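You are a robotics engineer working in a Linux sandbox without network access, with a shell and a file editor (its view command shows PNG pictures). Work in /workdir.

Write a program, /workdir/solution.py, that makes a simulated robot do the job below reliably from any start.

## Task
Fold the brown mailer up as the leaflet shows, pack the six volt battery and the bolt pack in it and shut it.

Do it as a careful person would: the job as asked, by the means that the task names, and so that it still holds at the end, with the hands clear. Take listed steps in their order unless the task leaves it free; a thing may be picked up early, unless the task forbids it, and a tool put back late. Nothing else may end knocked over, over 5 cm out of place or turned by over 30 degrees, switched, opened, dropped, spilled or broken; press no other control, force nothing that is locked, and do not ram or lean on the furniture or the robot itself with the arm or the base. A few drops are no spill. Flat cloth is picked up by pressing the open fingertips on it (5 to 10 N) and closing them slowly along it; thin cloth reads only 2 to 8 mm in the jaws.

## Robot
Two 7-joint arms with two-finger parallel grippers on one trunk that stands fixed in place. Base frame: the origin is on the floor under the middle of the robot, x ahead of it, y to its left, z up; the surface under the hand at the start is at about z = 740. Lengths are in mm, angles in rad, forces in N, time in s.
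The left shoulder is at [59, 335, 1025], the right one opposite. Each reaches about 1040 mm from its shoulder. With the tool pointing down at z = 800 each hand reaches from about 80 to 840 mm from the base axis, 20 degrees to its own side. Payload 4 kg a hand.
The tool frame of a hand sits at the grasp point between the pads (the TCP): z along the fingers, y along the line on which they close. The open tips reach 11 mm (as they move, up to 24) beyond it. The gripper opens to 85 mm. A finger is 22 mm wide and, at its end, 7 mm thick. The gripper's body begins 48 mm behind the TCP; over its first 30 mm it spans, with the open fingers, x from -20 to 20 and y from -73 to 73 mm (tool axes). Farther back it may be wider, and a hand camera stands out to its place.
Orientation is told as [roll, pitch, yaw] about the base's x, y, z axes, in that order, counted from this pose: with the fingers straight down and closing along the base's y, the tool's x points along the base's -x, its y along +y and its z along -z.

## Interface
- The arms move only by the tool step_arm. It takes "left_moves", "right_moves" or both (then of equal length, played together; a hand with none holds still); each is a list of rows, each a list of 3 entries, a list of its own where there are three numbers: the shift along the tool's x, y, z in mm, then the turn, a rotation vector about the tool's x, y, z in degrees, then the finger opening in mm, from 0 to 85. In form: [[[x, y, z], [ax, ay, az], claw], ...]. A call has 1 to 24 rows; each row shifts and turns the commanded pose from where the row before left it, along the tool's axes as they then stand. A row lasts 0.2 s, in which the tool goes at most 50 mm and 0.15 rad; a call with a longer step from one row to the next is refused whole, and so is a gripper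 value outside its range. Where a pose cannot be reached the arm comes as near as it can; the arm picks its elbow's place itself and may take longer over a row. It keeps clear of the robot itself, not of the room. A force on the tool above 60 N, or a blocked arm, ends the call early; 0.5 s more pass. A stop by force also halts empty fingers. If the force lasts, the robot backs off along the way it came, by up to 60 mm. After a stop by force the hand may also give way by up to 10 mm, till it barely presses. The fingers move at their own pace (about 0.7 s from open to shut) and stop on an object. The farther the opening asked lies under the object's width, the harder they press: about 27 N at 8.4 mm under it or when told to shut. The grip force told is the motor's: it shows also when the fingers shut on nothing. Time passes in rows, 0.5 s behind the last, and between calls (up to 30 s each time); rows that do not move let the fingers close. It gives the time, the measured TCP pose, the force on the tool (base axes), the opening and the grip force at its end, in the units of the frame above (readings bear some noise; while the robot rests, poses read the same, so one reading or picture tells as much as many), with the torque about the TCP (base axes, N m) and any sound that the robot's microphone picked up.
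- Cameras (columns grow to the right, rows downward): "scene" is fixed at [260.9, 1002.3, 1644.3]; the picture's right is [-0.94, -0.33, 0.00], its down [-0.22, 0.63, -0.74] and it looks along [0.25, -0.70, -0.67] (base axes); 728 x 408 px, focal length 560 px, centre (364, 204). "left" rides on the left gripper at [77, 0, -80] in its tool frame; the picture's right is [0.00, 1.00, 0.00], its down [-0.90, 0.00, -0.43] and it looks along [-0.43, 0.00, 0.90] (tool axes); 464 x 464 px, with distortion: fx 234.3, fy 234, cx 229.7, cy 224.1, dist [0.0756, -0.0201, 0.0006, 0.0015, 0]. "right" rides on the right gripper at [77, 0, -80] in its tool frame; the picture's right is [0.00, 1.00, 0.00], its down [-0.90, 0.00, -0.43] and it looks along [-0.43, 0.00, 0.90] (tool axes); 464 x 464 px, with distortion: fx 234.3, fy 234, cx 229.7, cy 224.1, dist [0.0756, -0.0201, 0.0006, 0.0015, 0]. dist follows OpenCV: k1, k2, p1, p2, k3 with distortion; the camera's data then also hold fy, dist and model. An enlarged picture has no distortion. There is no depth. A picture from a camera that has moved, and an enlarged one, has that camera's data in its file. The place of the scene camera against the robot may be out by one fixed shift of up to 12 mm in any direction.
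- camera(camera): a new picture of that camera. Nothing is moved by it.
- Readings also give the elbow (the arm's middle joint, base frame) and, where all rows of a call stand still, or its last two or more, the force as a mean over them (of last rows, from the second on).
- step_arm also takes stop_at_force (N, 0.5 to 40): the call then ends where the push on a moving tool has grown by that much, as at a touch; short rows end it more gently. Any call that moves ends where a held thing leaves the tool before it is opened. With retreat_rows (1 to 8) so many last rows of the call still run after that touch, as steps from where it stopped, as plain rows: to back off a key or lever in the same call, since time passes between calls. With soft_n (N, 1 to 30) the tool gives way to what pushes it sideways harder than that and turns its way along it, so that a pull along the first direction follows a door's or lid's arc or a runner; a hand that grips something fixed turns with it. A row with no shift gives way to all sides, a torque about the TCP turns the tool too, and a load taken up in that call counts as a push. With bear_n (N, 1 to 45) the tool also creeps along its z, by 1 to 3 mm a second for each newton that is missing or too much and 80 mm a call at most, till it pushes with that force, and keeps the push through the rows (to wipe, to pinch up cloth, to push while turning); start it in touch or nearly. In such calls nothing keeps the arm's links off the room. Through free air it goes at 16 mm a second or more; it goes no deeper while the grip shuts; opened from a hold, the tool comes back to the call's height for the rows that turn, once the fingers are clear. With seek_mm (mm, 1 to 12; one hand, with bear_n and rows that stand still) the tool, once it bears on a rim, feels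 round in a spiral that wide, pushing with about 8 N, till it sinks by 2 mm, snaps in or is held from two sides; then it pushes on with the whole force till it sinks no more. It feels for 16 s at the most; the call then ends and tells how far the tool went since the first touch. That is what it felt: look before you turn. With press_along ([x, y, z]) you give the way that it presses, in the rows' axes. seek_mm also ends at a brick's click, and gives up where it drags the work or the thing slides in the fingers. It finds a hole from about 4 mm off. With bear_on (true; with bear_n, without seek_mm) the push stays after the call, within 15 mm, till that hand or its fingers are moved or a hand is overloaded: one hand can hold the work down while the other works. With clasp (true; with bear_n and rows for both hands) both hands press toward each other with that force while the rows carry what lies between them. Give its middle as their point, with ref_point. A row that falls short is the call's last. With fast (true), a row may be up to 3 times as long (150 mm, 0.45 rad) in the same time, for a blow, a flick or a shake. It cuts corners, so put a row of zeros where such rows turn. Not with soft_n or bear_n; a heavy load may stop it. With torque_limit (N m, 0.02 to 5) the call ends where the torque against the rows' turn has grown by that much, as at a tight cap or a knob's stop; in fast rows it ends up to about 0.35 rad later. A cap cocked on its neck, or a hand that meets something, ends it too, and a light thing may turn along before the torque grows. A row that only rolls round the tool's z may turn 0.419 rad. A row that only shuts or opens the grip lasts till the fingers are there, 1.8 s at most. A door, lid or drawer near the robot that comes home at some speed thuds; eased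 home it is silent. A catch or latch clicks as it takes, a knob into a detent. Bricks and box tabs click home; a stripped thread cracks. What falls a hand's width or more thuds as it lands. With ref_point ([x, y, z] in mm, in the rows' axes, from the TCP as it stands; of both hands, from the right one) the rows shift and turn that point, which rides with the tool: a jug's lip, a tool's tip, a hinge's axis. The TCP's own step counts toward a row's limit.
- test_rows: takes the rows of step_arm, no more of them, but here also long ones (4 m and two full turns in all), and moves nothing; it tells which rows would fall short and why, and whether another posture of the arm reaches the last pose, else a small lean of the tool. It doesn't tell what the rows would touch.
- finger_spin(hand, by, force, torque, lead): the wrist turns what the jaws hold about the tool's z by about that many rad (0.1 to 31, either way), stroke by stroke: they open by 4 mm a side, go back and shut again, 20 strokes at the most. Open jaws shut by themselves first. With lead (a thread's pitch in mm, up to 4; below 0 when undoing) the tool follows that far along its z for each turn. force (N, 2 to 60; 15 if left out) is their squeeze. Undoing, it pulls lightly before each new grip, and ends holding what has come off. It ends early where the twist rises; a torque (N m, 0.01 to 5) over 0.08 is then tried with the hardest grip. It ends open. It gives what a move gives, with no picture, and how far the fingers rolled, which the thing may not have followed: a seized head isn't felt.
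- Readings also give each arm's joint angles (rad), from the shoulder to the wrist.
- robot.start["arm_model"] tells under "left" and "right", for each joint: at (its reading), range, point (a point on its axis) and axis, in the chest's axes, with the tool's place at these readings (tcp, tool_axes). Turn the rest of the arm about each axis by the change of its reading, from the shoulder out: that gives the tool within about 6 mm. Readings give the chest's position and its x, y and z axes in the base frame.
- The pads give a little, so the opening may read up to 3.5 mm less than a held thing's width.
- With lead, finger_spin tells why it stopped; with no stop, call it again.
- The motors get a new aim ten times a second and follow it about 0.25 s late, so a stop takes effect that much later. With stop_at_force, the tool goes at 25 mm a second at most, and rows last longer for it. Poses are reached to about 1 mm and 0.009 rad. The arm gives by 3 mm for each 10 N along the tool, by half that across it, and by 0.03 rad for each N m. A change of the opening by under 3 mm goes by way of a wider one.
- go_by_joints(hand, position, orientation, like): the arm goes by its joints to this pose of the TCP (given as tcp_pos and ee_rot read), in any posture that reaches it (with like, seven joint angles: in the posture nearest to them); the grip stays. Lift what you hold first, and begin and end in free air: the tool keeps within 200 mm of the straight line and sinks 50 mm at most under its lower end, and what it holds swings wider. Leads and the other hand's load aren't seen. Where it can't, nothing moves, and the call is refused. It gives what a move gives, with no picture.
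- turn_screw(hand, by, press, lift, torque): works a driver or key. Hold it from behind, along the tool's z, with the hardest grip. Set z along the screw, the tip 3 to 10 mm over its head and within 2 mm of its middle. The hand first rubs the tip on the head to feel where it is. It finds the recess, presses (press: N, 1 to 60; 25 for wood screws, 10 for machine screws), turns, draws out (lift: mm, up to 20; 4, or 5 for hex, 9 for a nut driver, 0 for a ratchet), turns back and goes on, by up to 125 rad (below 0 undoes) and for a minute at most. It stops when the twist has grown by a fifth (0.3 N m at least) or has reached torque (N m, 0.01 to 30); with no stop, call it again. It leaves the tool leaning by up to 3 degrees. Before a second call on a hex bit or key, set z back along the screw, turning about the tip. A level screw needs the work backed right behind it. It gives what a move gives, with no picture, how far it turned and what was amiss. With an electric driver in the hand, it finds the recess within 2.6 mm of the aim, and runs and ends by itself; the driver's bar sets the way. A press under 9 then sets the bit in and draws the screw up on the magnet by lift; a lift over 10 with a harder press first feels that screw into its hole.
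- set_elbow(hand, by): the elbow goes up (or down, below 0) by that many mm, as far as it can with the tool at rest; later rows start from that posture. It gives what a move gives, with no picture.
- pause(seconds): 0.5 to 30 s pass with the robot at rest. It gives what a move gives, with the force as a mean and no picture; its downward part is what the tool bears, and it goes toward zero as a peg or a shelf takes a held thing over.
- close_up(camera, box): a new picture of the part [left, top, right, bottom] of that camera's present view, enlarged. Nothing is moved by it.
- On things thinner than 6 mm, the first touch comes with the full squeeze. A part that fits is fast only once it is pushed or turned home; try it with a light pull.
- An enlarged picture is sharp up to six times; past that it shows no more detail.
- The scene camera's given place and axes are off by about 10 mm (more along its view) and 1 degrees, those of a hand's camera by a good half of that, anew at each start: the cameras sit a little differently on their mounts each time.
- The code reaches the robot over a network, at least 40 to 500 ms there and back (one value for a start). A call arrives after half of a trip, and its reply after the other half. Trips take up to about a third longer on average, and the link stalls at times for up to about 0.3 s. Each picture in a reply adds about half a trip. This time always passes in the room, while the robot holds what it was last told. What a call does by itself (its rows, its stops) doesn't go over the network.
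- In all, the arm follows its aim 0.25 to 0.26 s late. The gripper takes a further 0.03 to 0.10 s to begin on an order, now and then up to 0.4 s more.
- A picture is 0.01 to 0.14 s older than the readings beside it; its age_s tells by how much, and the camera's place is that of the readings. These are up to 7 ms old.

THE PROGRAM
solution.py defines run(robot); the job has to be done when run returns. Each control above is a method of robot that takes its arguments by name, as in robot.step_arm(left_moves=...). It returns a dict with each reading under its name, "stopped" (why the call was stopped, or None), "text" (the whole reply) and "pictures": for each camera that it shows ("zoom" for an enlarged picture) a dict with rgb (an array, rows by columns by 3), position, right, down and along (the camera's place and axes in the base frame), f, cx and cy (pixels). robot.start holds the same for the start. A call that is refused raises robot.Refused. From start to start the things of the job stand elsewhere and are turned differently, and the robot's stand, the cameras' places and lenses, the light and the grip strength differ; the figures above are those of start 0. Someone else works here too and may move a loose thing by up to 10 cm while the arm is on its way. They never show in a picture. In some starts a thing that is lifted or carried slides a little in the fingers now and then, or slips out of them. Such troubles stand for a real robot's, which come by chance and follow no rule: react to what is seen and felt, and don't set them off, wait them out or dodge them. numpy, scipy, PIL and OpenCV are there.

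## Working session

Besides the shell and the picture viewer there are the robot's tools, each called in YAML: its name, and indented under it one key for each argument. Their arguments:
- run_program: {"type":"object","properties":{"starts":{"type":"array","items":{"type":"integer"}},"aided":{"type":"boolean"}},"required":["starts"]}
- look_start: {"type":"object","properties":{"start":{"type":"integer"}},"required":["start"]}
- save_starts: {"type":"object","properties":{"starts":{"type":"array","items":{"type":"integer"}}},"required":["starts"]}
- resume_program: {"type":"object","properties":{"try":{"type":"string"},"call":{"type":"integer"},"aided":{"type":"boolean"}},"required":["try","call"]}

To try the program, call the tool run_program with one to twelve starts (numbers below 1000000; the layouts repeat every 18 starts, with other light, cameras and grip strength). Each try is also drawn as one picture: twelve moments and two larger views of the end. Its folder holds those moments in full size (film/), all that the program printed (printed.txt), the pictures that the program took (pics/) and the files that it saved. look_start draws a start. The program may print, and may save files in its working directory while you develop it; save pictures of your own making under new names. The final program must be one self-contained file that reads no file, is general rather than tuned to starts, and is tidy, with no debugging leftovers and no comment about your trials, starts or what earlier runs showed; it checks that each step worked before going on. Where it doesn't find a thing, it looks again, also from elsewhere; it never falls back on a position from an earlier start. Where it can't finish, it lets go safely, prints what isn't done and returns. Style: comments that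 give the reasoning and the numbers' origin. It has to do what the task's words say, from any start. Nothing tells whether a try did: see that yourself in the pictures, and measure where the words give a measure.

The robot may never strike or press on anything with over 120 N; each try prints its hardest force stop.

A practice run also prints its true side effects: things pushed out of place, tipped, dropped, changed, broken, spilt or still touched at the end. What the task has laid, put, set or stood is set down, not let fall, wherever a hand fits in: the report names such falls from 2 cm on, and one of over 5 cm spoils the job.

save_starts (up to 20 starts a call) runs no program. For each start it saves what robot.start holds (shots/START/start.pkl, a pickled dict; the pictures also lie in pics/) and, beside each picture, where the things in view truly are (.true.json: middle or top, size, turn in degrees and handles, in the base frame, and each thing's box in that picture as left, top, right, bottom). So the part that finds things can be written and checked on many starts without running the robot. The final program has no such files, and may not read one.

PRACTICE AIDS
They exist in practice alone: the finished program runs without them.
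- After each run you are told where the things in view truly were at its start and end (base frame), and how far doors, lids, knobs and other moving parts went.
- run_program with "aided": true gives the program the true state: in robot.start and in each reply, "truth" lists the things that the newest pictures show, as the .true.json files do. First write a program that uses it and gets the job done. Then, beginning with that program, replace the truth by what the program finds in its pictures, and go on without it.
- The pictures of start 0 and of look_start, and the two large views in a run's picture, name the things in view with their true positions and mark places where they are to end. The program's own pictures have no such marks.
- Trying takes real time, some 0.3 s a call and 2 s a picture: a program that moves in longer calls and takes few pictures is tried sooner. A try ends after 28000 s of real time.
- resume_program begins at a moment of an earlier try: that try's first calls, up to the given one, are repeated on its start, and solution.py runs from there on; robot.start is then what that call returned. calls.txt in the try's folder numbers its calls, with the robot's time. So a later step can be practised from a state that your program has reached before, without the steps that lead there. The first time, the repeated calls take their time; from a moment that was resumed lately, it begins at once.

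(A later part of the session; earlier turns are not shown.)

```bash
cd /workdir; cat src/e_job.py
```

```text
# ----------------------------------------------------------------------------
# The job. Each step begins and ends with free hands, skips what is done already
# and raises Failed if its result is not seen, felt or heard, so it can be repeated.
# ----------------------------------------------------------------------------

class Job(Arms):
    def __init__(self, robot):
        super().__init__(robot)
        # The mounting errors as the robot's description gives them, with room to spare.
        self.cameras = {h: Camera(NAME[h], vec(8, 8, 8, 0.6, 0.6, 0.6)) for h in NAME}
        self.cameras["scene"] = Camera("scene", vec(12, 12, 15, 1.2, 1.2, 1.2))
        self.scene = View(self.cameras["scene"], robot.start["pictures"]["scene"])
        self.mailer = Mailer()
        self.items = {LEFT: Thing("battery", "green", (97, 49, 24)),
                      RIGHT: Thing("bolt pack", "yellow", (66, 40, 18))}
        self.cells = self.free = self.far_edge = None
        self.locked = set()

    def at(self, pose, side=1):
        return self.mailer.frame.pose(pose, side)

    def work(self, hand, *way, **options):
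        """Takes a hand through poses at its own end of the mailer."""
        return self.go(hand, *[self.at(pose, hand) for pose in way], **options)

    def rise(self, hand, by, opening=None):
        self.go(hand, shifted(self.aim[hand], by * Z, opening))

    def press(self, hand, pose, newtons):
        """Comes down on the card at a pose that just touches it, and bears on it."""
        self.go(hand, shifted(pose, 25 * Z), shifted(pose, 2 * Z))
        self.bear(hand, newtons, rows=7)

    def pinch(self, hand, way, thickness):
        """Brings the open fingers round some card and shuts them on it."""
        if self.work(hand, *way, stop_at_force=8):
            raise Failed("the fingers met something on their way")
        if not 0.45 * thickness < self.grip(hand, 0) < thickness + 4:
            raise Failed("the fingers missed the card")

    def let_go(self, hand):
        """Frees a hand and draws it back along its fingers, then up over the walls."""
        if self.carrying == hand:
            self.put_back(hand)
        self.settle(hand)
        if self.aim[hand][2] == 0 and self.gap(hand) > 1.2:
            self.grip(hand, min(85, self.gap(hand) + 32))
            self.settle(hand)
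        if self.tip(hand)[2] < TABLE + 190 or np.linalg.norm((self.tip(hand) - self.mailer.frame.origin)[:2]) < 170:
            clear = backed(self.aim[hand], 90)
            self.go(hand, clear, shifted(clear, max(0, TABLE + 160 - clear[0][2]) * Z))

    # ---- looking ----

    def viewpoint(self, hand, ahead, out, up, lean):
        tip = self.mailer.frame.origin + vec(ahead, -hand * out, up)
        return tip_at(tip, rot(X, hand * lean) @ DOWN, 60)

    def watch(self, hand):
        self.travel({hand: self.viewpoint(hand, *VIEWPOINTS[0])})

    def hand_view(self, hand):
        name = NAME[hand]
        return View(self.cameras[hand], self.robot.camera(camera=name)["pictures"][name])

    def scene_view(self, points, margin):
        pixels = self.scene.project(points)[0]
        box = np.clip([pixels.min(axis=0) - margin, pixels.max(axis=0) + margin], 0, self.scene.size)
        picture = self.robot.close_up(camera="scene", box=box.astype(int).ravel().tolist())["pictures"]["zoom"]
        return View(self.cameras["scene"], picture)

    def views(self, thing):
        corners = np.vstack(thing.solids(thing.state))
        return [self.hand_view(h) for h in NAME] + [self.scene_view(corners, 20)]

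    def look(self, *doubts):
        """Updates the mailer from new pictures. A doubt maps creases to the angles they may have."""
        mailer, state, known = self.mailer, self.mailer.state, dict(self.mailer.state)
        spread = dict.fromkeys(PANELS, 3) | {crease: 12 for doubt in doubts for crease in doubt}
        spread |= {(name, h): 0.5 for name in SIDE for h in self.locked}
        spread |= {"x": 10, "y": 10, "yaw": 5, "base": 0.01}
        views = self.views(mailer)
        for moved in (False, True):
            if moved:
                # A slide may leave the flat blank anywhere; else it is moved by 100 at the most.
                shift, turn = (260, 180) if state["front"] < 8 else (130, 48)
                near, turns = np.linspace(-shift, shift, 33), np.linspace(-turn, turn, 37)
                search(mailer, views, state["x"] + near, state["y"] + near, state["yaw"] + turns)
                fit(mailer, views, ROUGHLY, gates=WIDE_GATES)
            for doubt in doubts:
                # A flap that is hidden keeps its expected angle: each degree off costs 8 pixels.
                guesses = [{}] + [dict(zip(doubt, angles)) for angles in product(*doubt.values())]
                state.update(max(guesses, key=lambda guess: support(mailer, views, state | guess)
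                                 - 8 * sum(abs(angle - state[crease]) for crease, angle in guess.items())))
            fit(mailer, views, spread)
            if misfit(mailer, views) < 0.02:
                return state
            state.update(known)
        raise Failed("the mailer does not look as expected")

    def all_doubts(self):
        doubts = [{"front": range(0, 120, 10)}, {"back": range(0, 120, 10)}, LID_DOUBT]
        for h in NAME:
            if self.mailer.state["wing", h] < 75 or self.mailer.state["lid"] < 15:
                doubts.append({("wing", h): FLAP_ANGLES})
            if h not in self.locked:
                doubts += [side_doubt(h)] + [{(ear, h): FLAP_ANGLES} for ear in EAR_WAYS]
        return doubts

    def inspect(self, *doubts, first=VIEWPOINTS[0]):
        """Lets go and looks, if need be from other places too."""
        for h in NAME:
            self.let_go(h)
        for place in (first, *VIEWPOINTS):
            self.travel({h: self.viewpoint(h, *place) for h in NAME})
            try:
                return self.look(*doubts)
            except Failed:
                doubts = self.all_doubts()
        raise Failed("the mailer was not found again")

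    def survey(self):
        """Finds everything, and with the flat blank as a target the cameras' mounting errors.

        Pictures from opposite sides tell a camera's error from the blank's place."""
        blank, views = self.mailer, []
        for h in NAME:
            self.repose(h, (vec(450, -h * 260, 1120), DOWN))
        for x, y, z, yaw in ((470, 210, 1060, 180), (450, 240, 1090, 90), (450, 260, 1120, 0)):
            self.travel({h: (vec(x, -h * y, z), rot(Z, -h * yaw) @ DOWN, 85) for h in NAME})
            views += [self.hand_view(h) for h in NAME]
        views.append(self.scene_view(prism(rectangle(200, 800, -300, 300), TABLE, TABLE), 0))
        search(blank, views[-3:], range(250, 780, 16), range(-300, 301, 16), range(0, 360, 10))
        fit(blank, views, ROUGHLY, gates=WIDE_GATES)
        fit(blank, views, ROUGHLY, list(self.cameras.values()))
        if max(misfit(blank, [view], 0) for view in views[:-1]) > 0.04 or misfit(blank, views) > 0.02:
            raise Failed("the flat mailer was not found")
        for item in self.items.values():
            search(item, views[-3:], range(180, 800, 10), range(-600, 601, 10), range(0, 180, 30))
            fit(item, views[-3:], ROUGHLY)
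        self.map_table(views)

    def map_table(self, views):
        """Notes the free table and the foot of the leaflet's stand."""
        self.cells = np.moveaxis(np.mgrid[100:900:5, -640:640:5, TABLE:TABLE + 1][..., 0], 0, 2)
        free = np.any([view.sample(view.table | np.any(list(view.mask.values()), axis=0), self.cells)
                       for view in views], axis=0)
        # Closing takes out the dark rims and labels of the things themselves.
        self.free = cv2.morphologyEx(np.uint8(free), cv2.MORPH_CLOSE, np.ones((3, 3), np.uint8)) > 0
        for item in self.items.values():
            self.free |= np.linalg.norm(self.cells - item.frame.origin, axis=2) < 60
        x, middle = self.cells[:, 0, 0], self.free[:, abs(self.cells[0, :, 1]) < 300].mean(axis=1)
        near_edge = x[np.argmax(middle > 0.8)]
        self.far_edge = x[np.argmax((middle < 0.85) & (x > near_edge + 300) | (x == x[-1]))]

    # ---- the two things to pack ----

    def grasp_pose(self, hand, lean):
        """Across the item's width, the tips 6 over the table and so clear of the flat card."""
        frame = self.items[hand].frame
        yaw = -hand * (-hand * frame.yaw % 180)
        return tip_at(frame.origin + 6 * Z, rot(Z, yaw) @ rot(Y, -lean) @ DOWN, self.items[hand].size[1])

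    def find(self, hand):
        """Looks for the hand's item round its last place, then over the whole table."""
        item, near = self.items[hand], np.arange(-120, 121, 8)
        item.state.update(z=0, pitch=0)
        xs, ys = item.state["x"] + near, item.state["y"] + near
        views = [self.hand_view(hand)]
        for high in ((450, 300), (450, 120), None):
            search(item, views, xs, ys, range(0, 180, 20))
            unsure = fit(item, views, {"x": 20, "y": 20, "yaw": 20})
            if misfit(item, views) < 0.1 and max(unsure.values()) < 4:
                return
            if high:
                self.rise(hand, max(0, 1020 - self.aim[hand][0][2]))
                self.travel({hand: (vec(high[0], -hand * high[1], 1100), DOWN, 85)})
                views = self.views(item)
                xs, ys = range(180, 800, 10), range(-600, 601, 10)
        raise Failed(f"the {item.name} was not found")

    def holds(self, hand):
        return abs(self.gap(hand) - self.items[hand].size[1]) < 7

    def pick(self, hand, lean):
        item = self.items[hand]
        for attempt in range(6):
            hover = backed(self.grasp_pose(hand, lean), 55, 85)
            self.travel({hand: shifted(hover, 70 * Z)})
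            self.go(hand, hover)
            self.find(hand)
            grasp = self.grasp_pose(hand, lean)
            if np.linalg.norm(backed(grasp, 55)[0] - self.aim[hand][0]) > 15:
                continue
            self.travel({hand: backed(grasp, 38, item.size[1] + 28)})
            if not self.go(hand, backed(grasp, 0, item.size[1] + 28), stop_at_force=8):
                self.grip(hand, 0)
                if self.holds(hand):
                    self.carrying = hand
                    return
                self.grip(hand, 85)
            self.rise(hand, 60)
        raise Failed(f"the {item.name} could not be gripped")

    def set_down(self, hand):
        """Lowers the item, if it is still held, until it bears on something, and opens."""
        item, tip = self.items[hand], self.tip(hand)
        if self.holds(hand):
            self.go(hand, shifted(self.aim[hand], (TABLE + 4 - tip[2]) * Z), stop_at_force=3)
        self.carrying = None
        self.grip(hand, item.size[1] + 12)
        item.state.update(x=tip[0], y=tip[1])

    def over_box(self, point):
        return self.locked and np.all(abs(self.mailer.frame.local(point)[:2]) < (170, 110))

    def put_back(self, hand):
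        """Sets down what the hand carries, beside the box rather than on it."""
        if self.holds(hand) and self.over_box(self.tip(hand)):
            self.rise(hand, max(0, TABLE + 100 - self.tip(hand)[2]))
            self.work(hand, carried(self.items[hand], (240, -10, 100)), carried(self.items[hand], (240, -10, 25)))
        self.set_down(hand)

    def parking_place(self, hand):
        """The nearest free spot beyond the 251 that the blank sweeps as it turns."""
        room = cv2.distanceTransform(np.uint8(self.free), cv2.DIST_L2, 5) * 5
        spots = self.cells[(room > 75) & (-hand * self.cells[..., 1] > 420) & (self.cells[..., 0] < 620)]
        spots = spots[np.linalg.norm(spots - self.mailer.frame.point(CENTRE), axis=1) > 325]
        if not len(spots):
            raise Failed(f"no room to put the {self.items[hand].name} aside")
        return spots[np.linalg.norm(spots - self.items[hand].frame.origin, axis=1).argmin()]

    def put_aside(self, hand):
        """Carries an item just over the card to where the folding doesn't reach."""
        item, spot = self.items[hand], self.parking_place(hand)
        if np.linalg.norm(spot - item.frame.origin) < 30:
            return
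        self.pick(hand, 0)
        self.rise(hand, 10)
        self.travel({hand: shifted(tip_at(spot + 16 * Z, rot(Z, -hand * 20) @ DOWN, item.size[1]), 0, opening=0)})
        self.set_down(hand)
        self.rise(hand, 90, 85)
        self.find(hand)
        if np.linalg.norm(spot - item.frame.origin) > 30:
            raise Failed(f"the {item.name} is not where it was put")

    # ---- placing the mailer ----

    def lay(self, goal):
        """Brings the mailer to a frame, unless it is near enough."""
        for attempt in range(6):
            frame = self.mailer.frame
            x, y, yaw = goal.xyt - frame.xyt
            if abs(x) < 25 and abs(y) < 85 and abs(wrap(yaw)) < 8:
                return
            if self.mailer.state["front"] > 60:
                self.drag(goal)
            elif self.mailer.state["front"] < 8:
                self.slide(goal)
            else:
                return
            self.inspect()
        raise Failed("the mailer could not be turned")

    def lay_across(self):
        """With the front wall to the left, each hand meets one long wall from its own side."""
        self.lay(Frame(min(480, self.far_edge - 275), 44, 180))

    def lay_facing(self):
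        """With the front wall to the robot, each hand has one end of the box."""
        self.lay(Frame(min(470, self.far_edge - 240), 0, -90))

    def stroke(self, goal):
        """The best way to slide the flat blank toward a frame: its notches, turn and centre at the end.

        Card slips under a fingertip as easily as on the table, so it is caged by two opposite notches."""
        frame, strokes = self.mailer.frame, []
        for pair, aside in product(NOTCH_PAIRS, (0, -35, 35, -70, 70)):
            notches = dict(zip((RIGHT, LEFT), sorted(pair, key=lambda notch: frame.point(notch[0])[1])))
            line = frame.R @ (notches[LEFT][0] - notches[RIGHT][0])
            slant = np.degrees(np.arctan2(-line[0], line[1]))
            # The line between the hands stays within 55 degrees of the shoulders'.
            if abs(slant) < 55:
                turn = np.clip(wrap(goal.yaw - frame.yaw), -55 - slant, 55 - slant)
                end = goal.point(CENTRE) + aside * Y
                # A hand that points down works freely from 320 to 690 off its shoulder.
                spans = [np.linalg.norm(tip[:2] - (59, -h * 335)) for h, (corner, way) in notches.items()
                         for tip in (frame.point(corner + 19 * way),
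                                     end + rot(Z, frame.yaw + turn) @ (corner + 13 * way - CENTRE))]
                strain = sum(max(0, 320 - span, 5 * (span - 690)) for span in spans)
                strokes.append((abs(turn) - abs(slant) / 100 - abs(aside) / 20 - strain, notches, turn, end))
< truncated lines 294-404 >
...ll=2)
        if self.gap(LEFT) < 1.2:
            raise Failed("the blank slipped out of the fingers")
        self.go(RIGHT, self.at(tip_at((-45, 200, 70), under)))
        self.go(LEFT, tipped(50, 20), tipped(35, 1))
        self.grip(LEFT, 45)
        # The far inner wall is the only flat card that the folding lid never sweeps.
        self.go(LEFT, backed(self.aim[LEFT], 60),
                *[self.at(tip_at(p, pinch, 72)) for p in ((-60, -90, 130), (-202, 0, 130), (-202, 0, 40))])
        self.press(LEFT, self.at(tip_at((-202, 0, 3), pinch, 72)), 35)
        fold((35, 165, 85), (50, 150, 85), (65, 120, 80), (80, 90, 75), (90, 57, 70), (105, 57, 65),
             (120, 57, 65), (135, 57, 65), step=25)
        # From here on the push itself keeps the base flat, so it can be seen how far it has slid.
        state.update(back=125, front=75)
        self.look({"back": range(80, 150, 5)})
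        fold(*[(angle, 57, 65) for angle in (140, 147, 153, 158)])
        state.update(back=150)
        self.look({"back": range(120, 160, 5)})
        self.pause(25)
        fold(*[(angle, 57, 70) for angle in range(140, 69, -10)])
        self.go(RIGHT, shifted(self.aim[RIGHT], self.mailer.frame.R @ vec(0, 100, 30)))
        state.update(back=85)
        if self.inspect({"back": range(0, 120, 5)})["back"] < 70:
            raise Failed("the back wall does not stay up")

    # ---- ears and sides ----

    def fold_ears(self, hand):
        state = self.mailer.state
        ears = [ear for ear in EAR_WAYS if state[ear, hand] < 60]
        if not ears:
            return
        self.lay_facing()
        self.hold(-hand)
        for ear in ears:
            turn, z, leans = EAR_WAYS[ear]
            way = [behind_flap(vec(90, 54 * turn, z), turn, angle, 35, rot(X, front) @ rot(Y, out) @ UPRIGHT)
                   for angle, out, front in leans]
            # The finger comes in wide of the ear's end, which swings out with ear and wall.
            wide = turn * Y * max(5, 50 * sin(-state[ear, hand]) + 45 * cos(state[ear.split()[0]]) - 10)
            self.work(hand, shifted(backed(way[0], 110), wide), shifted(way[0], wide))
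            self.work(hand, *way, step=20)
            self.pause(8)
            middle = vec(35, 0, way[-1][0][2] + 5)
            self.work(hand, (middle, way[-1][1], 0), (middle + vec(0, -20, 110), UPRIGHT, 0))
            state[ear, hand] = 92
        self.watch(hand)
        self.inspect(*[{(ear, hand): FLAP_ANGLES} for ear in ears])
        if min(state[ear, hand] for ear in ears) < 60:
            raise Failed("an ear does not stay in")

    def right_back_wall(self, hand):
        """Pushes the lid upright by its wing; folding the ears has tipped it back."""
        behind = 90 + 140 / np.tan(np.radians(self.mailer.state["back"]))
        self.work(hand, *[tip_at(p, FROM_SIDE) for p in ((185, 0, 150), (185, behind, 140), (120, behind, 140))])
        self.work(hand, tip_at((120, 58, 140), FROM_SIDE), step=15)
        self.work(hand, *[tip_at(p, FROM_SIDE) for p in ((120, 80, 140), (200, 80, 140), (200, 0, 150))])

    def raise_side(self, hand):
        """The other hand tips the box until a finger fits under the side, which is then stood up."""
        frame, state, held, crease = self.mailer.frame, self.mailer.state, self.aim[-hand], vec(93.3, 0, 1.5)
        # Once the side is bent at its top, only the outer wall (68 long) gives a hold.
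        radius = 120 if state["top", hand] + state["inner", hand] < 30 else 58
        self.work(hand, *[tip_at(p, FROM_SIDE) for p in ((215, 0, 170), (265, 0, 60), (255, 0, 14))])
        self.go(-hand, turned(held, frame.point(-94 * hand * X), frame.R @ Y, -11 * hand))
        self.work(hand, tip_at((92 + radius, 0, 14), FROM_SIDE))
        self.move({hand: [self.at(behind_wall(crease, -X, 22, radius, FROM_SIDE), hand)], -hand: [held]})
        self.bear(-hand, 12)
        state["outer", hand] = 20
        if self.look({("outer", hand): range(0, 40, 4)})["outer", hand] < 8:
            raise Failed("the finger did not get under the side")
        self.work(hand, *[behind_wall(crease, -X, a, radius, FROM_SIDE) for a in (35, 50, 65, 80)],
                  *[behind_inner_wall(a, 50) for a in range(0, 111, 15)], step=20)
        self.work(hand, behind_inner_wall(75, 55), behind_inner_wall(45, 55), tip_at((170, 0, 120), FROM_SIDE))
        state.update({("outer", hand): 48, ("top", hand): 45, ("inner", hand): 5})

    def lock_side(self, hand):
        """Rolls the inner wall over the ears between open fingers and pushes its tabs into their slots."""
        self.work(hand, shifted(astride_side(60), 85 * X), still=2)
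        if self.look(side_doubt(hand))["outer", hand] < 30:
            raise Failed("the side does not stand up")
        self.work(hand, astride_side(60), step=20)
        self.bear(-hand, 28)
        self.work(hand, *[astride_side(a) for a in range(75, 151, 15)], step=20)
        self.mailer.state.update({(name, hand): 90 for name in SIDE})
        # The tabs meet the floor early; rising fingers lift them along it.
        for opening, z in ((26, 18), (22, 21), (18, 25), (14, 30)):
            pinch = tip_at((95 - opening / 2, -5, z), UPRIGHT, opening)
            self.work(hand, pinch)
        # A tab fits its slot over 1.3 mm only, and shutting fingers would whisk it past. So they rock
        # about the outer pad's upper end, and sink meanwhile to draw the wall down when it can go.
        for part in np.split(np.linspace((2, 0), (16, 18), 24), 6):
            self.work(hand, *[shifted(turned(pinch, vec(95, 0, 66), Y, -angle), -drop * Z) for angle, drop in part])
        self.grip(hand, 40)
        self.work(hand, tip_at((90, 0, 100), UPRIGHT, 40))
        self.work(hand, tip_at((89, 0, 90), UPRIGHT), tip_at((89, 0, 76), UPRIGHT))
        self.bear(hand, 20, rows=6, stay=False)

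    def fold_side(self, hand):
        state = self.mailer.state
        self.fold_ears(hand)
        self.lay_facing()
        self.hold(-hand)
        if state["back"] < 85:
            self.right_back_wall(hand)
        if state["outer", hand] < 35:
            self.raise_side(hand)
        self.lock_side(hand)
        self.inspect(side_doubt(hand))
        if not self.clicks or state["outer", hand] < 80:
            raise Failed("the tabs did not click home")
        self.clicks = 0
        self.locked.add(hand)
        state.update({(name, hand): 90 for name in SIDE})

    # ---- packing ----

    def slip(self, hand):
        """How far the held item sits toward the lid from the fingers' middle, and how it has tipped."""
        item, tip, frame = self.items[hand], self.tip(hand), self.mailer.frame
        item.state.update(x=tip[0], y=tip[1], z=tip[2] - TABLE - 6, yaw=frame.yaw + 90, pitch=0)
        fit(item, [self.hand_view(hand)], {"x": 10, "y": 1, "z": 3, "pitch": 8}, gates=(30, 20, 14, 10, 7, 5, 4, 3))
        return frame.local(item.frame.origin)[1] - frame.local(tip)[1], item.state["pitch"]

    def lies_inside(self, hand):
        """Whether the item is seen on the box's floor, clear of the tuck flap and the wings."""
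        # From here, over the lid, the camera looks down the inside of the front wall.
        self.work(hand, tip_at((25, -25, 260), UPRIGHT, 85), tip_at((25, 40, 260), UPRIGHT, 85))
        views = [self.hand_view(hand)]
        self.watch(hand)
        self.look()
        item, frame = self.items[hand], self.mailer.frame
        item.state.update(z=3, pitch=0)
        x, y, _ = frame.xyt
        search(item, views, x + np.arange(-32, 33, 4), y + np.arange(-64, 65, 4), range(0, 180, 15))
        fit(item, views, {"x": 10, "y": 10, "yaw": 10})
        corners = frame.local(item.solids(item.state)[0])
        return misfit(item, views) < 0.35 and corners[:, 1].min() > -49.5 and abs(corners[:, 0]).max() < 78

    def pack(self, hand):
        """Lays an item across the box, against the back wall so that the tuck flap has room.

        The hand leans away from the lid and from the near side wall."""
        item = self.items[hand]
        x, lean = {LEFT: (25, 5), RIGHT: (42, 14)}[hand]
        if self.over_box(item.frame.origin) and self.lies_inside(hand):
            return
        self.lay_facing()
        self.pick(hand, PACK_LEAN)
        self.rise(hand, 12)
        self.travel({hand: self.at(carried(item, (215, 0, 18)), hand)})
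        self.work(hand, carried(item, (200, -10, 100)))
        self.look()
        off, pitch = self.slip(hand)
        if abs(off) > 15 or abs(pitch) > 10:
            raise Failed(f"the {item.name} has slid in the fingers")
        y, z = 1 - off, 9 + sin(lean) * item.size[1] / 2
        self.work(hand, *[carried(item, p, lean) for p in ((x, y - 10, 100), (x, y, 88))])
        self.work(hand, *[carried(item, p, lean) for p in ((x, y, z + 12), (x, y + 7, z + 6), (x, y + 7, z - 4))],
                  stop_at_force=3)
        if self.tip(hand)[2] - TABLE > z + 10 or not self.holds(hand):
            raise Failed(f"the {item.name} did not reach the floor of the box")
        self.carrying = None
        self.grip(hand, item.size[1] + 8)
        self.settle(hand)
        self.go(hand, backed(self.aim[hand], 130))
        if not self.lies_inside(hand):
            raise Failed(f"the {item.name} does not lie well in the box")

    # ---- the lid ----

    def fold_wing(self, hand):
        state = self.mailer.state
        if state["wing", hand] > 75:
            return
        way = [behind_flap(vec(82, y, 115), 1, angle, 38, rot(X, front) @ rot(Y, out) @ UPRIGHT)
               for angle, out, front, y in WING_WAY]
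        self.lay_facing()
        self.hold(-hand, 30)
        self.bear(-hand, 20)
        self.work(hand, (vec(215, 0, 170), way[0][1], 0), backed(way[0], 70), way[0])
        self.work(hand, *way, step=20)
        self.pause(4)
        self.work(hand, (vec(25, 20, way[-1][0][2] + 5), way[-1][1], 0), (vec(20, -50, 220), UPRIGHT, 0))
        state["wing", hand] = 92
        self.watch(hand)
        if self.inspect({("wing", hand): FLAP_ANGLES})["wing", hand] < 75:
            raise Failed("the wing does not stay in")

    def lower_lid(self):
        """Bends the tuck flap by its end, lowers the lid with it and hands both to the left hand.

        The pinch ends at 96 degrees, where its inner finger meets the wing."""
        state = self.mailer.state
        self.travel({RIGHT: self.at(shifted(tuck_pinch(state["lid"], state["tuck"], 40), 110 * X))})
        self.look({crease: np.arange(-10, 11, 5) + state[crease] for crease in ("lid", "tuck")})
        start = vec(state["lid"], state["tuck"])
        self.work(RIGHT, shifted(tuck_pinch(*start, 40), 35 * X))
        self.pinch(RIGHT, [tuck_pinch(*start, 40)], 3)
        self.work(RIGHT, *[tuck_pinch(*angles) for angles in np.linspace(start, (50, 96), 20)])
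        state.update(lid=50, tuck=94)
        self.look({"lid": range(30, 70, 5)})
        self.travel({LEFT: self.at(shifted(astride_lid(50, 94, 16), 110 * Z), LEFT)})
        self.work(LEFT, astride_lid(50, 94, 16))
        self.work(LEFT, astride_lid(50, 94))
        self.grip(RIGHT, 14)
        self.go(RIGHT, backed(self.aim[RIGHT], 60), shifted(backed(self.aim[RIGHT], 130, 0), 50 * Z))

    def tuck_in(self):
        """Squeezes the flap on until its edge is inside the front wall, and lowers the lid behind it.

        With a lid of 105 and a flap of 61 that takes 107 degrees. The push is more than
        the box's friction on the table, so the right hand holds it down."""
        self.travel({RIGHT: self.at(shifted(ON_RIM, vec(90, 0, 90)))})
        self.look({"lid": range(40, 70, 5), "tuck": range(60, 110, 10)})
        self.press(RIGHT, self.at(ON_RIM), 25)
        self.look()
        self.work(LEFT, astride_lid(50, 102))
        self.work(LEFT, astride_lid(50, 116), still=2)
        for lid in range(53, 69, 3):
            self.work(LEFT, astride_lid(lid, 116))
        self.mailer.state.update(lid=68, tuck=105)

    def tucked(self):
        """Outside the box the flap springs out far, so its edge tells."""
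        _, y, z = on_tuck(self.mailer.state["lid"], self.mailer.state["tuck"], 61)
        return y > -68 and z < 68

    def shut(self):
        state, opening = self.mailer.state, astride_lid(50, 116)[2]
        if state["lid"] < 20:
            self.lay_facing()
        if self.tucked():
            self.travel({LEFT: self.at(shifted(closing_lid(state["lid"], opening), 70 * Z), LEFT)})
        else:
            self.lower_lid()
            self.tuck_in()
        for lid in np.linspace(min(state["lid"], 88), 90, 6):
            self.work(LEFT, closing_lid(lid, opening), step=8)
        self.bear(LEFT, 8, rows=6)
        # Held down for a while, the lid's crease loses some of its spring.
        self.pause(20)
        self.rise(LEFT, 8)
        self.pause(5)
        state.update(lid=90, tuck=90)
        # Only from low down does a lid that stands ajar show over the side walls.
        if self.inspect(LID_DOUBT, first=LOW_VIEWPOINT)["lid"] < 84:
            raise Failed("the lid does not stay shut")

    def steps(self):
        return [("finding the things", self.survey),
                ("putting the battery aside", lambda: self.put_aside(LEFT)),
                ("putting the bolt pack aside", lambda: self.put_aside(RIGHT)),
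                ("folding the front wall", self.fold_front),
                ("folding the back wall", self.fold_back),
                ("folding the right ears", lambda: self.fold_ears(RIGHT)),
                ("folding the left ears", lambda: self.fold_ears(LEFT)),
                ("locking the left side", lambda: self.fold_side(LEFT)),
                ("locking the right side", lambda: self.fold_side(RIGHT)),
                ("packing the battery", lambda: self.pack(LEFT)),
                ("packing the bolt pack", lambda: self.pack(RIGHT)),
                ("folding the left wing", lambda: self.fold_wing(LEFT)),
                ("folding the right wing", lambda: self.fold_wing(RIGHT)),
                ("shutting the lid", self.shut)]

    def recover(self):
        """After a failed step: frees the hands and finds out how the mailer is now."""
        try:
            if self.free is not None:
                self.inspect(*self.all_doubts())
        except (Failed, self.robot.Refused) as why:
            print(f"while letting go: {why}")

    def complete(self, name, step):
        for attempt in range(5):
            try:
                step()
                return True
            except (Failed, self.robot.Refused) as why:
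                print(f"{name}: {why}")
                self.recover()
        return False


def run(robot):
    job = Job(robot)
    steps = job.steps()
    for done, (name, step) in enumerate(steps):
        if not job.complete(name, step):
            print("Not done: " + ", ".join(name for name, _ in steps[done:]) + ".")
            return
    print("The mailer is folded, packed and shut.")
```

```bash
cd /workdir; sed -n 292,406p src/e_job.py
```

```text
                strain = sum(max(0, 320 - span, 5 * (span - 690)) for span in spans)
                strokes.append((abs(turn) - abs(slant) / 100 - abs(aside) / 20 - strain, notches, turn, end))
        return max(strokes, key=lambda stroke: stroke[0])[1:]

    def slide(self, goal):
        frame, (notches, turn, end) = self.mailer.frame, self.stroke(goal)

        def tips(clear):
            return {h: frame.point(corner + clear * way) for h, (corner, way) in notches.items()}

        R = {h: rot(Z, -h * 20) @ DOWN for h in NAME}
        self.travel({h: tip_at(p + 90 * Z, R[h]) for h, p in tips(19).items()})
        self.move({h: [tip_at(p + 4 * Z, R[h])] for h, p in tips(19).items()})
        # 6 N bends the arm by 2 mm, which keeps the tips from riding up on the card.
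        self.move({h: [self.aim[h]] for h in NAME}, still=8, bear_n=6)
        # A tip's corners reach 13.3 from its middle.
        ways = {}
        for h, p in tips(13).items():
            caged = vec(*p[:2], self.aim[h][0][2])
            arc = [end + rot(Z, a) @ (caged - frame.point(CENTRE))
                   for a in np.linspace(0, turn, int(abs(turn) / 5) + 2)]
            ways[h] = [(point, R[h], 0) for point in [caged] + arc]
        self.move(ways, step=12, bear_n=6)
        for h in NAME:
            self.settle(h)
        self.move({h: [shifted(self.aim[h], 200 * Z)] for h in NAME})
        place = end - rot(Z, frame.yaw + turn) @ CENTRE
        self.mailer.state.update(x=place[0], y=place[1], yaw=frame.yaw + turn)

    def drag(self, goal):
        """Takes the mailer to a frame by a wall, lifted just off the table."""
        self.hold(LEFT)
        frame, held = self.mailer.frame, self.aim[LEFT]
        turn, shift = wrap(goal.yaw - frame.yaw), goal.origin - frame.origin
        way = [shifted(turned(held, frame.origin, Z, turn * t), shift * t + Z) for t in np.linspace(0, 1, 14)]
        self.go(LEFT, *way, shifted(way[-1], -Z), step=25)
        self.mailer.state.update(zip(("x", "y", "yaw"), goal.xyt))

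    def hold(self, hand, lean=0):
        """Pinches the hand's own side wall once that is locked, till then the front wall near it."""
        if hand in self.locked:
            pinch = backed(tip_at((90, -10, 38), rot(X, lean) @ UPRIGHT, 10), 0, 40)
            way, thickness = [backed(pinch, 90), backed(pinch, 50), pinch], 9.5
        else:
            spots = (85, -62, 150), (60, -62, 90), (55, -58, 36), (55, -54, 36)
            way, thickness = [tip_at(p, rot(Y, 20) @ ACROSS, 50) for p in spots], 3
        self.travel({hand: self.at(way[0], hand)})
        self.look()
        self.work(hand, way[1])
        self.pinch(hand, way[2:], thickness)
        self.mailer.state.update(front=90)
        self.look()

    # ---- front and back wall ----

    def lift_front_edge(self, newtons):
        """Lifts the front wall by friction: a fingertip pushes on its 3 mm edge and rises on its arc."""
        beside = self.at(tip_at((20, -138, 3), leaning(Y, 0)))          # x = 20 is next to the thumb notch
        self.go(LEFT, shifted(beside, 27 * Z), beside)
        self.go(LEFT, shifted(beside, -8 * Z), step=4, stop_at_force=2)
        start, way = shifted(self.aim[LEFT], -0.6 * Z), self.mailer.frame.R @ Y
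        path = [shifted(start, way * d) for d in (0, 3, 6, 6, 6, 6, 6, 6)]
        path += [shifted(start, way * (6 + 68 * (1 - cos(a))) + Z * 68 * sin(a)) for a in (2, *range(5, 51, 5))]
        self.go(LEFT, *path, bear_n=newtons, press_along=X.tolist())
        self.settle(LEFT)
        self.go(LEFT, *[shifted(self.aim[LEFT], 3 * Z - way * d) for d in (10, 45)])

    def fold_front(self):
        """Card springs back by some 60 degrees, so a wall is bent to 153 to rest upright."""
        state, pushes = self.mailer.state, [10, 10, 13, 13, 10, 16]
        if state["front"] > 65:
            return
        self.inspect()
        self.lay_across()
        holder = corner_on(vec(0, 30, 3), -Z, leaning(-Y, 30))
        self.travel({LEFT: self.at(tip_at((20, -170, 110), leaning(Y, 0))), RIGHT: self.at(shifted(holder, 110 * Z))})
        self.look()
        self.press(RIGHT, self.at(holder), 30)
        while state["front"] < 14:
            if not pushes:
                raise Failed("the front wall could not be lifted")
            self.lift_front_edge(pushes.pop(0))
            self.look({"front": range(0, 50, 4)})
        crease, R = vec(20, -54, 1.5), leaning(Y, 35)
        way = [(16, 85)] + [(angle, 57) for angle in (*range(16, 150, 8), 153)]
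        self.go(LEFT, *[self.at(behind_wall(crease, Y, angle, radius, R)) for angle, radius in way])
        self.pause(6)
        self.go(LEFT, *[self.at(behind_wall(crease, Y, angle, 57, R)) for angle in range(140, 60, -10)])
        self.move({h: [shifted(self.aim[h], 90 * Z)] for h in NAME})
        state.update(front=85)
        if self.inspect({"front": range(0, 120, 5)})["front"] < 65:
            raise Failed("the front wall does not stay up")

    def fold_back(self):
        """Tips the blank up by its front wall so that the other hand gets under the lid."""
        state, pinch, under = self.mailer.state, axes(-Z, -X), leaning(-Y, 85)
        if state["back"] > 70:
            return
        self.lay_across()
        self.travel({LEFT: self.at(tip_at((0, -57, 115), pinch, 45)), RIGHT: self.at(tip_at((-45, 320, 130), under))})
        self.look()
        self.move({LEFT: [self.at(tip_at((0, -57, 85), pinch, 45))], RIGHT: [self.at(tip_at((-45, 320, 70), under))]})
        self.pinch(LEFT, [tip_at((0, -55, 33), ACROSS, 45)], 3)
        held = self.mailer.frame.local(self.aim[LEFT][0]), pinch, 0

        def tipped(angle, lift):
            return self.at(shifted(turned(held, -55 * Y, X, angle), lift * Z))

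        def fold(*way, **options):
            self.go(RIGHT, *[self.at(behind_wall(vec(-60, 54, 1.5), -Y, angle, radius, leaning(-Y, lean)))
                             for angle, radius, lean in way], **options)

        self.go(LEFT, *[tipped(a, 1.2 * a) for a in np.linspace(7.25, 58, 8)], still=2)
        if self.gap(LEFT) < 1.2:
            raise Failed("the blank slipped out of the fingers")
```

```bash
cd /workdir; cat src/b_arms.py; ls runs/049_start120 runs/049_start120/pics | head -60; cat runs/049_start120/printed.txt; head -60 runs/049_start120/calls.txt | cut -c1-200
```

```text
# ----------------------------------------------------------------------------
# The arms
# ----------------------------------------------------------------------------

class Arms:
    """Plays paths of base-frame poses as rows of step_arm and keeps the readings."""

    def __init__(self, robot):
        self.robot, self.reply, self.clicks = robot, robot.start, 0
        self.carrying = None                # the hand that has an item, if any
        self.aim = {h: self.measured(h) for h in NAME}

    def read(self, hand, what):
        return np.array(self.reply[f"{NAME[hand]}_{what}"], float)

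    def measured(self, hand):
        R = Rotation.from_euler("xyz", self.read(hand, "ee_rot")).as_matrix() @ DOWN
        return self.read(hand, "tcp_pos"), R, float(np.clip(self.gap(hand), 0, 85))

    def gap(self, hand):
        return float(self.read(hand, "finger_gap"))

    def unloaded(self, hand):
        steady = f"{NAME[hand]}_mean force" in self.reply
        return np.linalg.norm(self.read(hand, "mean force" if steady else "ft_force")) < 2.5

    def tip(self, hand):
        p, R, gap = self.measured(hand)
        return p + R[:, 2] * reach(gap)

    def settle(self, hand):
        """Counts the next rows from where the hand really is."""
        self.aim[hand] = self.measured(hand)[:2] + (self.aim[hand][2],)

    def hear(self, reply):
        self.reply = reply
        for line in reply["text"].splitlines():
            if line.startswith("heard"):
                self.clicks += line.count("click")
        return reply

    def pause(self, seconds):
        self.hear(self.robot.pause(seconds=seconds))

    @staticmethod
    def between(a, b, n):
        turn = Rotation.from_matrix(a[1].T @ b[1]).as_rotvec()
        return [(a[0] + (b[0] - a[0]) * t, a[1] @ Rotation.from_rotvec(turn * t).as_matrix(), b[2])
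                for t in np.arange(1, n + 1) / n]

    @staticmethod
    def row_count(a, b, step):
        # A row may go 50 mm and 8.6 degrees.
        turn = np.degrees(Rotation.from_matrix(a[1].T @ b[1]).magnitude())
        return int(max(1, np.ceil(np.linalg.norm(b[0] - a[0]) / step), np.ceil(turn / 8)))

    def move(self, ways, step=45, still=0, again=True, **options):
        """Takes each hand through its list of poses, leg by leg together.

        Returns whether a touch ended it, where stop_at_force asks for that."""
        paths = {h: [self.aim[h]] for h in ways}
        for leg in range(max(map(len, ways.values()))):
            goals = {h: way[min(leg, len(way) - 1)] for h, way in ways.items()}
            n = max(self.row_count(paths[h][-1], goals[h], step) for h in ways)
            for h in ways:
                paths[h] += self.between(paths[h][-1], goals[h], n)
        paths = {h: path[1:] + path[-1:] * still for h, path in paths.items()}
        length = max(map(len, paths.values()))
        for first in range(0, length, 24):
            rows = {f"{NAME[h]}_moves": [self.row(h, pose) for pose in path[first:first + 24]]
                    for h, path in paths.items()}
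            why = self.hear(self.robot.step_arm(**rows, **options))["stopped"]
            # The arm gives by 3 mm for 10 N, so more than 16 is not for a load.
            short = "bear_n" not in options and any(self.row_count(self.aim[h], self.measured(h), 16) > 1 for h in ways)
            if not why and not short:
                continue
            for h in ways:
                self.settle(h)
            if why and "held thing left" in why and not self.carrying:
                # Card sliding off a fingertip also ends a call this way, so the path goes on.
                row = first + int(why.split()[3]) - 1
                return self.move({h: path[row:] for h, path in paths.items()}, step, 0, again, **options)
            if why and "stop_at_force" in options:
                return True
            if not why and again and all(self.unloaded(h) for h in ways):
                # After bearing, the robot counts its rows from deeper than the hand was.
                row = min(first + 24, length) - 1
                return self.move({h: path[row:] for h, path in paths.items()}, step, 0, False, **options)
            raise Failed(why or "a pose was out of reach")
        for h in ways:
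            if self.unloaded(h) and not options:
                self.settle(h)
        return False

    def row(self, hand, pose):
        p, R, _ = self.aim[hand]
        self.aim[hand] = pose
        turn = Rotation.from_matrix(R.T @ pose[1]).as_rotvec(degrees=True)
        return [((pose[0] - p) @ R).tolist(), turn.tolist(), float(pose[2])]

    def go(self, hand, *way, **options):
        return self.move({hand: list(way)}, **options)

    def grip(self, hand, opening):
        self.go(hand, shifted(self.aim[hand], 0, opening))
        return self.gap(hand)

    def bear(self, hand, newtons, rows=4, stay=True):
        """Presses straight down; with stay, the push is kept while the other hand works."""
        down = (-Z @ self.aim[hand][1]).tolist()
        self.go(hand, self.aim[hand], still=rows, bear_n=newtons, bear_on=stay, press_along=down)
        self.settle(hand)

    def swing(self, hand, pose):
        """A way to a pose that turns the wrist round the side where it has room.

        Pointing down, the left hand turns from -35 to 325 degrees and the right one
        the opposite way, so the lean and the turn are blended separately."""
        def split(R):
            axis = np.cross(-Z, R[:, 2])
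            size = np.linalg.norm(axis)
            lean = axis * np.arctan2(size, -R[2, 2]) / max(size, 1e-9)
            flat = Rotation.from_rotvec(-lean).as_matrix() @ R @ DOWN
            yaw = -hand * np.degrees(np.arctan2(flat[1, 0], flat[0, 0]))
            return np.append(lean, -hand * np.radians((yaw + 35) % 360 - 35))

        p = self.aim[hand][0]
        a, b = split(self.aim[hand][1]), split(pose[1])
        n = int(np.linalg.norm(b - a) / np.radians(23)) + 1
        way = []
        for t in np.arange(1, n + 1) / n:
            c = a + (b - a) * t
            R = Rotation.from_rotvec(c[:3]).as_matrix() @ rot(Z, np.degrees(c[3])) @ DOWN
            way.append((p + (pose[0] - p) * t, R, pose[2]))
        return way

    def travel(self, poses):
        """Goes through free air to a pose for each hand named."""
        return self.move({h: self.swing(h, pose) for h, pose in poses.items()})

    def repose(self, hand, pose):
        """Goes to a pose with the elbow out and the wrist wound as swing expects it."""
        turn = Rotation.from_matrix(pose[1] @ DOWN).as_euler("xyz")
        self.hear(self.robot.go_by_joints(hand=NAME[hand], position=pose[0].tolist(), orientation=turn.tolist(),
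                                          like=[-0.4, 0.45, -0.9, 1.45, 0.4, 1.45, 2.6]))
        self.settle(hand)
runs/049_start120:
calls.txt
film
film.png
pics
printed.txt
solution.py

runs/049_start120/pics:
000_left.json
000_left.png
000_right.json
000_right.png
000_scene.json
000_scene.png
006_left.json
006_left.png
007_right.json
007_right.png
009_left.json
009_left.png
010_right.json
010_right.png
013_left.json
013_left.png
014_right.json
014_right.png
015_zoom.json
015_zoom.png
019_right.json
019_right.png
023_left.json
023_left.png
024_right.json
024_right.png
025_zoom.json
025_zoom.png
029_right.json
029_right.png
033_left.json
033_left.png
034_right.json
034_right.png
035_zoom.json
035_zoom.png
039_right.json
039_right.png
043_left.json
043_left.png
044_right.json
044_right.png
045_zoom.json
045_zoom.png
049_right.json
049_right.png
053_left.json
053_left.png
054_right.json
054_right.png
055_zoom.json
putting the bolt pack aside: the bolt pack could not be gripped
putting the bolt pack aside: the bolt pack could not be gripped
putting the bolt pack aside: the bolt pack could not be gripped
putting the bolt pack aside: the bolt pack could not be gripped
putting the bolt pack aside: the bolt pack could not be gripped
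Not done: putting the bolt pack aside, folding the front wall, folding the back wall, folding the right ears, folding the left ears, locking the left side, locking the right side, packing the battery, packing the bolt pack, folding the left wing, folding the right wing, shutting the lid.
1 16.8 s go_by_joints
2 19.1 s go_by_joints
3 24.7 s step_arm
4 24.9 s camera
5 25.3 s camera
6 28.6 s step_arm
7 28.8 s camera
8 29.3 s camera
9 32.5 s step_arm
10 32.8 s camera
11 33.2 s camera
12 33.6 s close_up
13 40.0 s step_arm
14 41.3 s step_arm
15 41.5 s camera
16 43.4 s step_arm
17 47.2 s step_arm
18 47.4 s camera
19 47.8 s camera
20 48.2 s close_up
21 52.4 s step_arm
22 53.5 s step_arm
23 53.8 s camera
24 56.4 s step_arm
25 60.2 s step_arm
26 60.5 s camera
27 60.9 s camera
28 61.2 s close_up
29 66.2 s step_arm
30 67.4 s step_arm
31 67.6 s camera
32 70.3 s step_arm
33 74.1 s step_arm
34 74.3 s camera
35 74.7 s camera
36 75.2 s close_up
37 80.1 s step_arm
38 81.4 s step_arm
39 81.7 s camera
40 84.3 s step_arm
41 88.1 s step_arm
42 88.3 s camera
43 88.8 s camera
44 89.2 s close_up
45 94.1 s step_arm
46 95.3 s step_arm
47 95.6 s camera
48 97.6 s step_arm
49 101.3 s step_arm
50 101.6 s camera
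51 102.0 s camera
52 102.4 s close_up
53 106.5 s step_arm
54 107.7 s step_arm
55 107.9 s camera
56 109.8 s step_arm
57 113.5 s step_arm
58 113.8 s camera
59 114.3 s camera
60 114.7 s close_up
```

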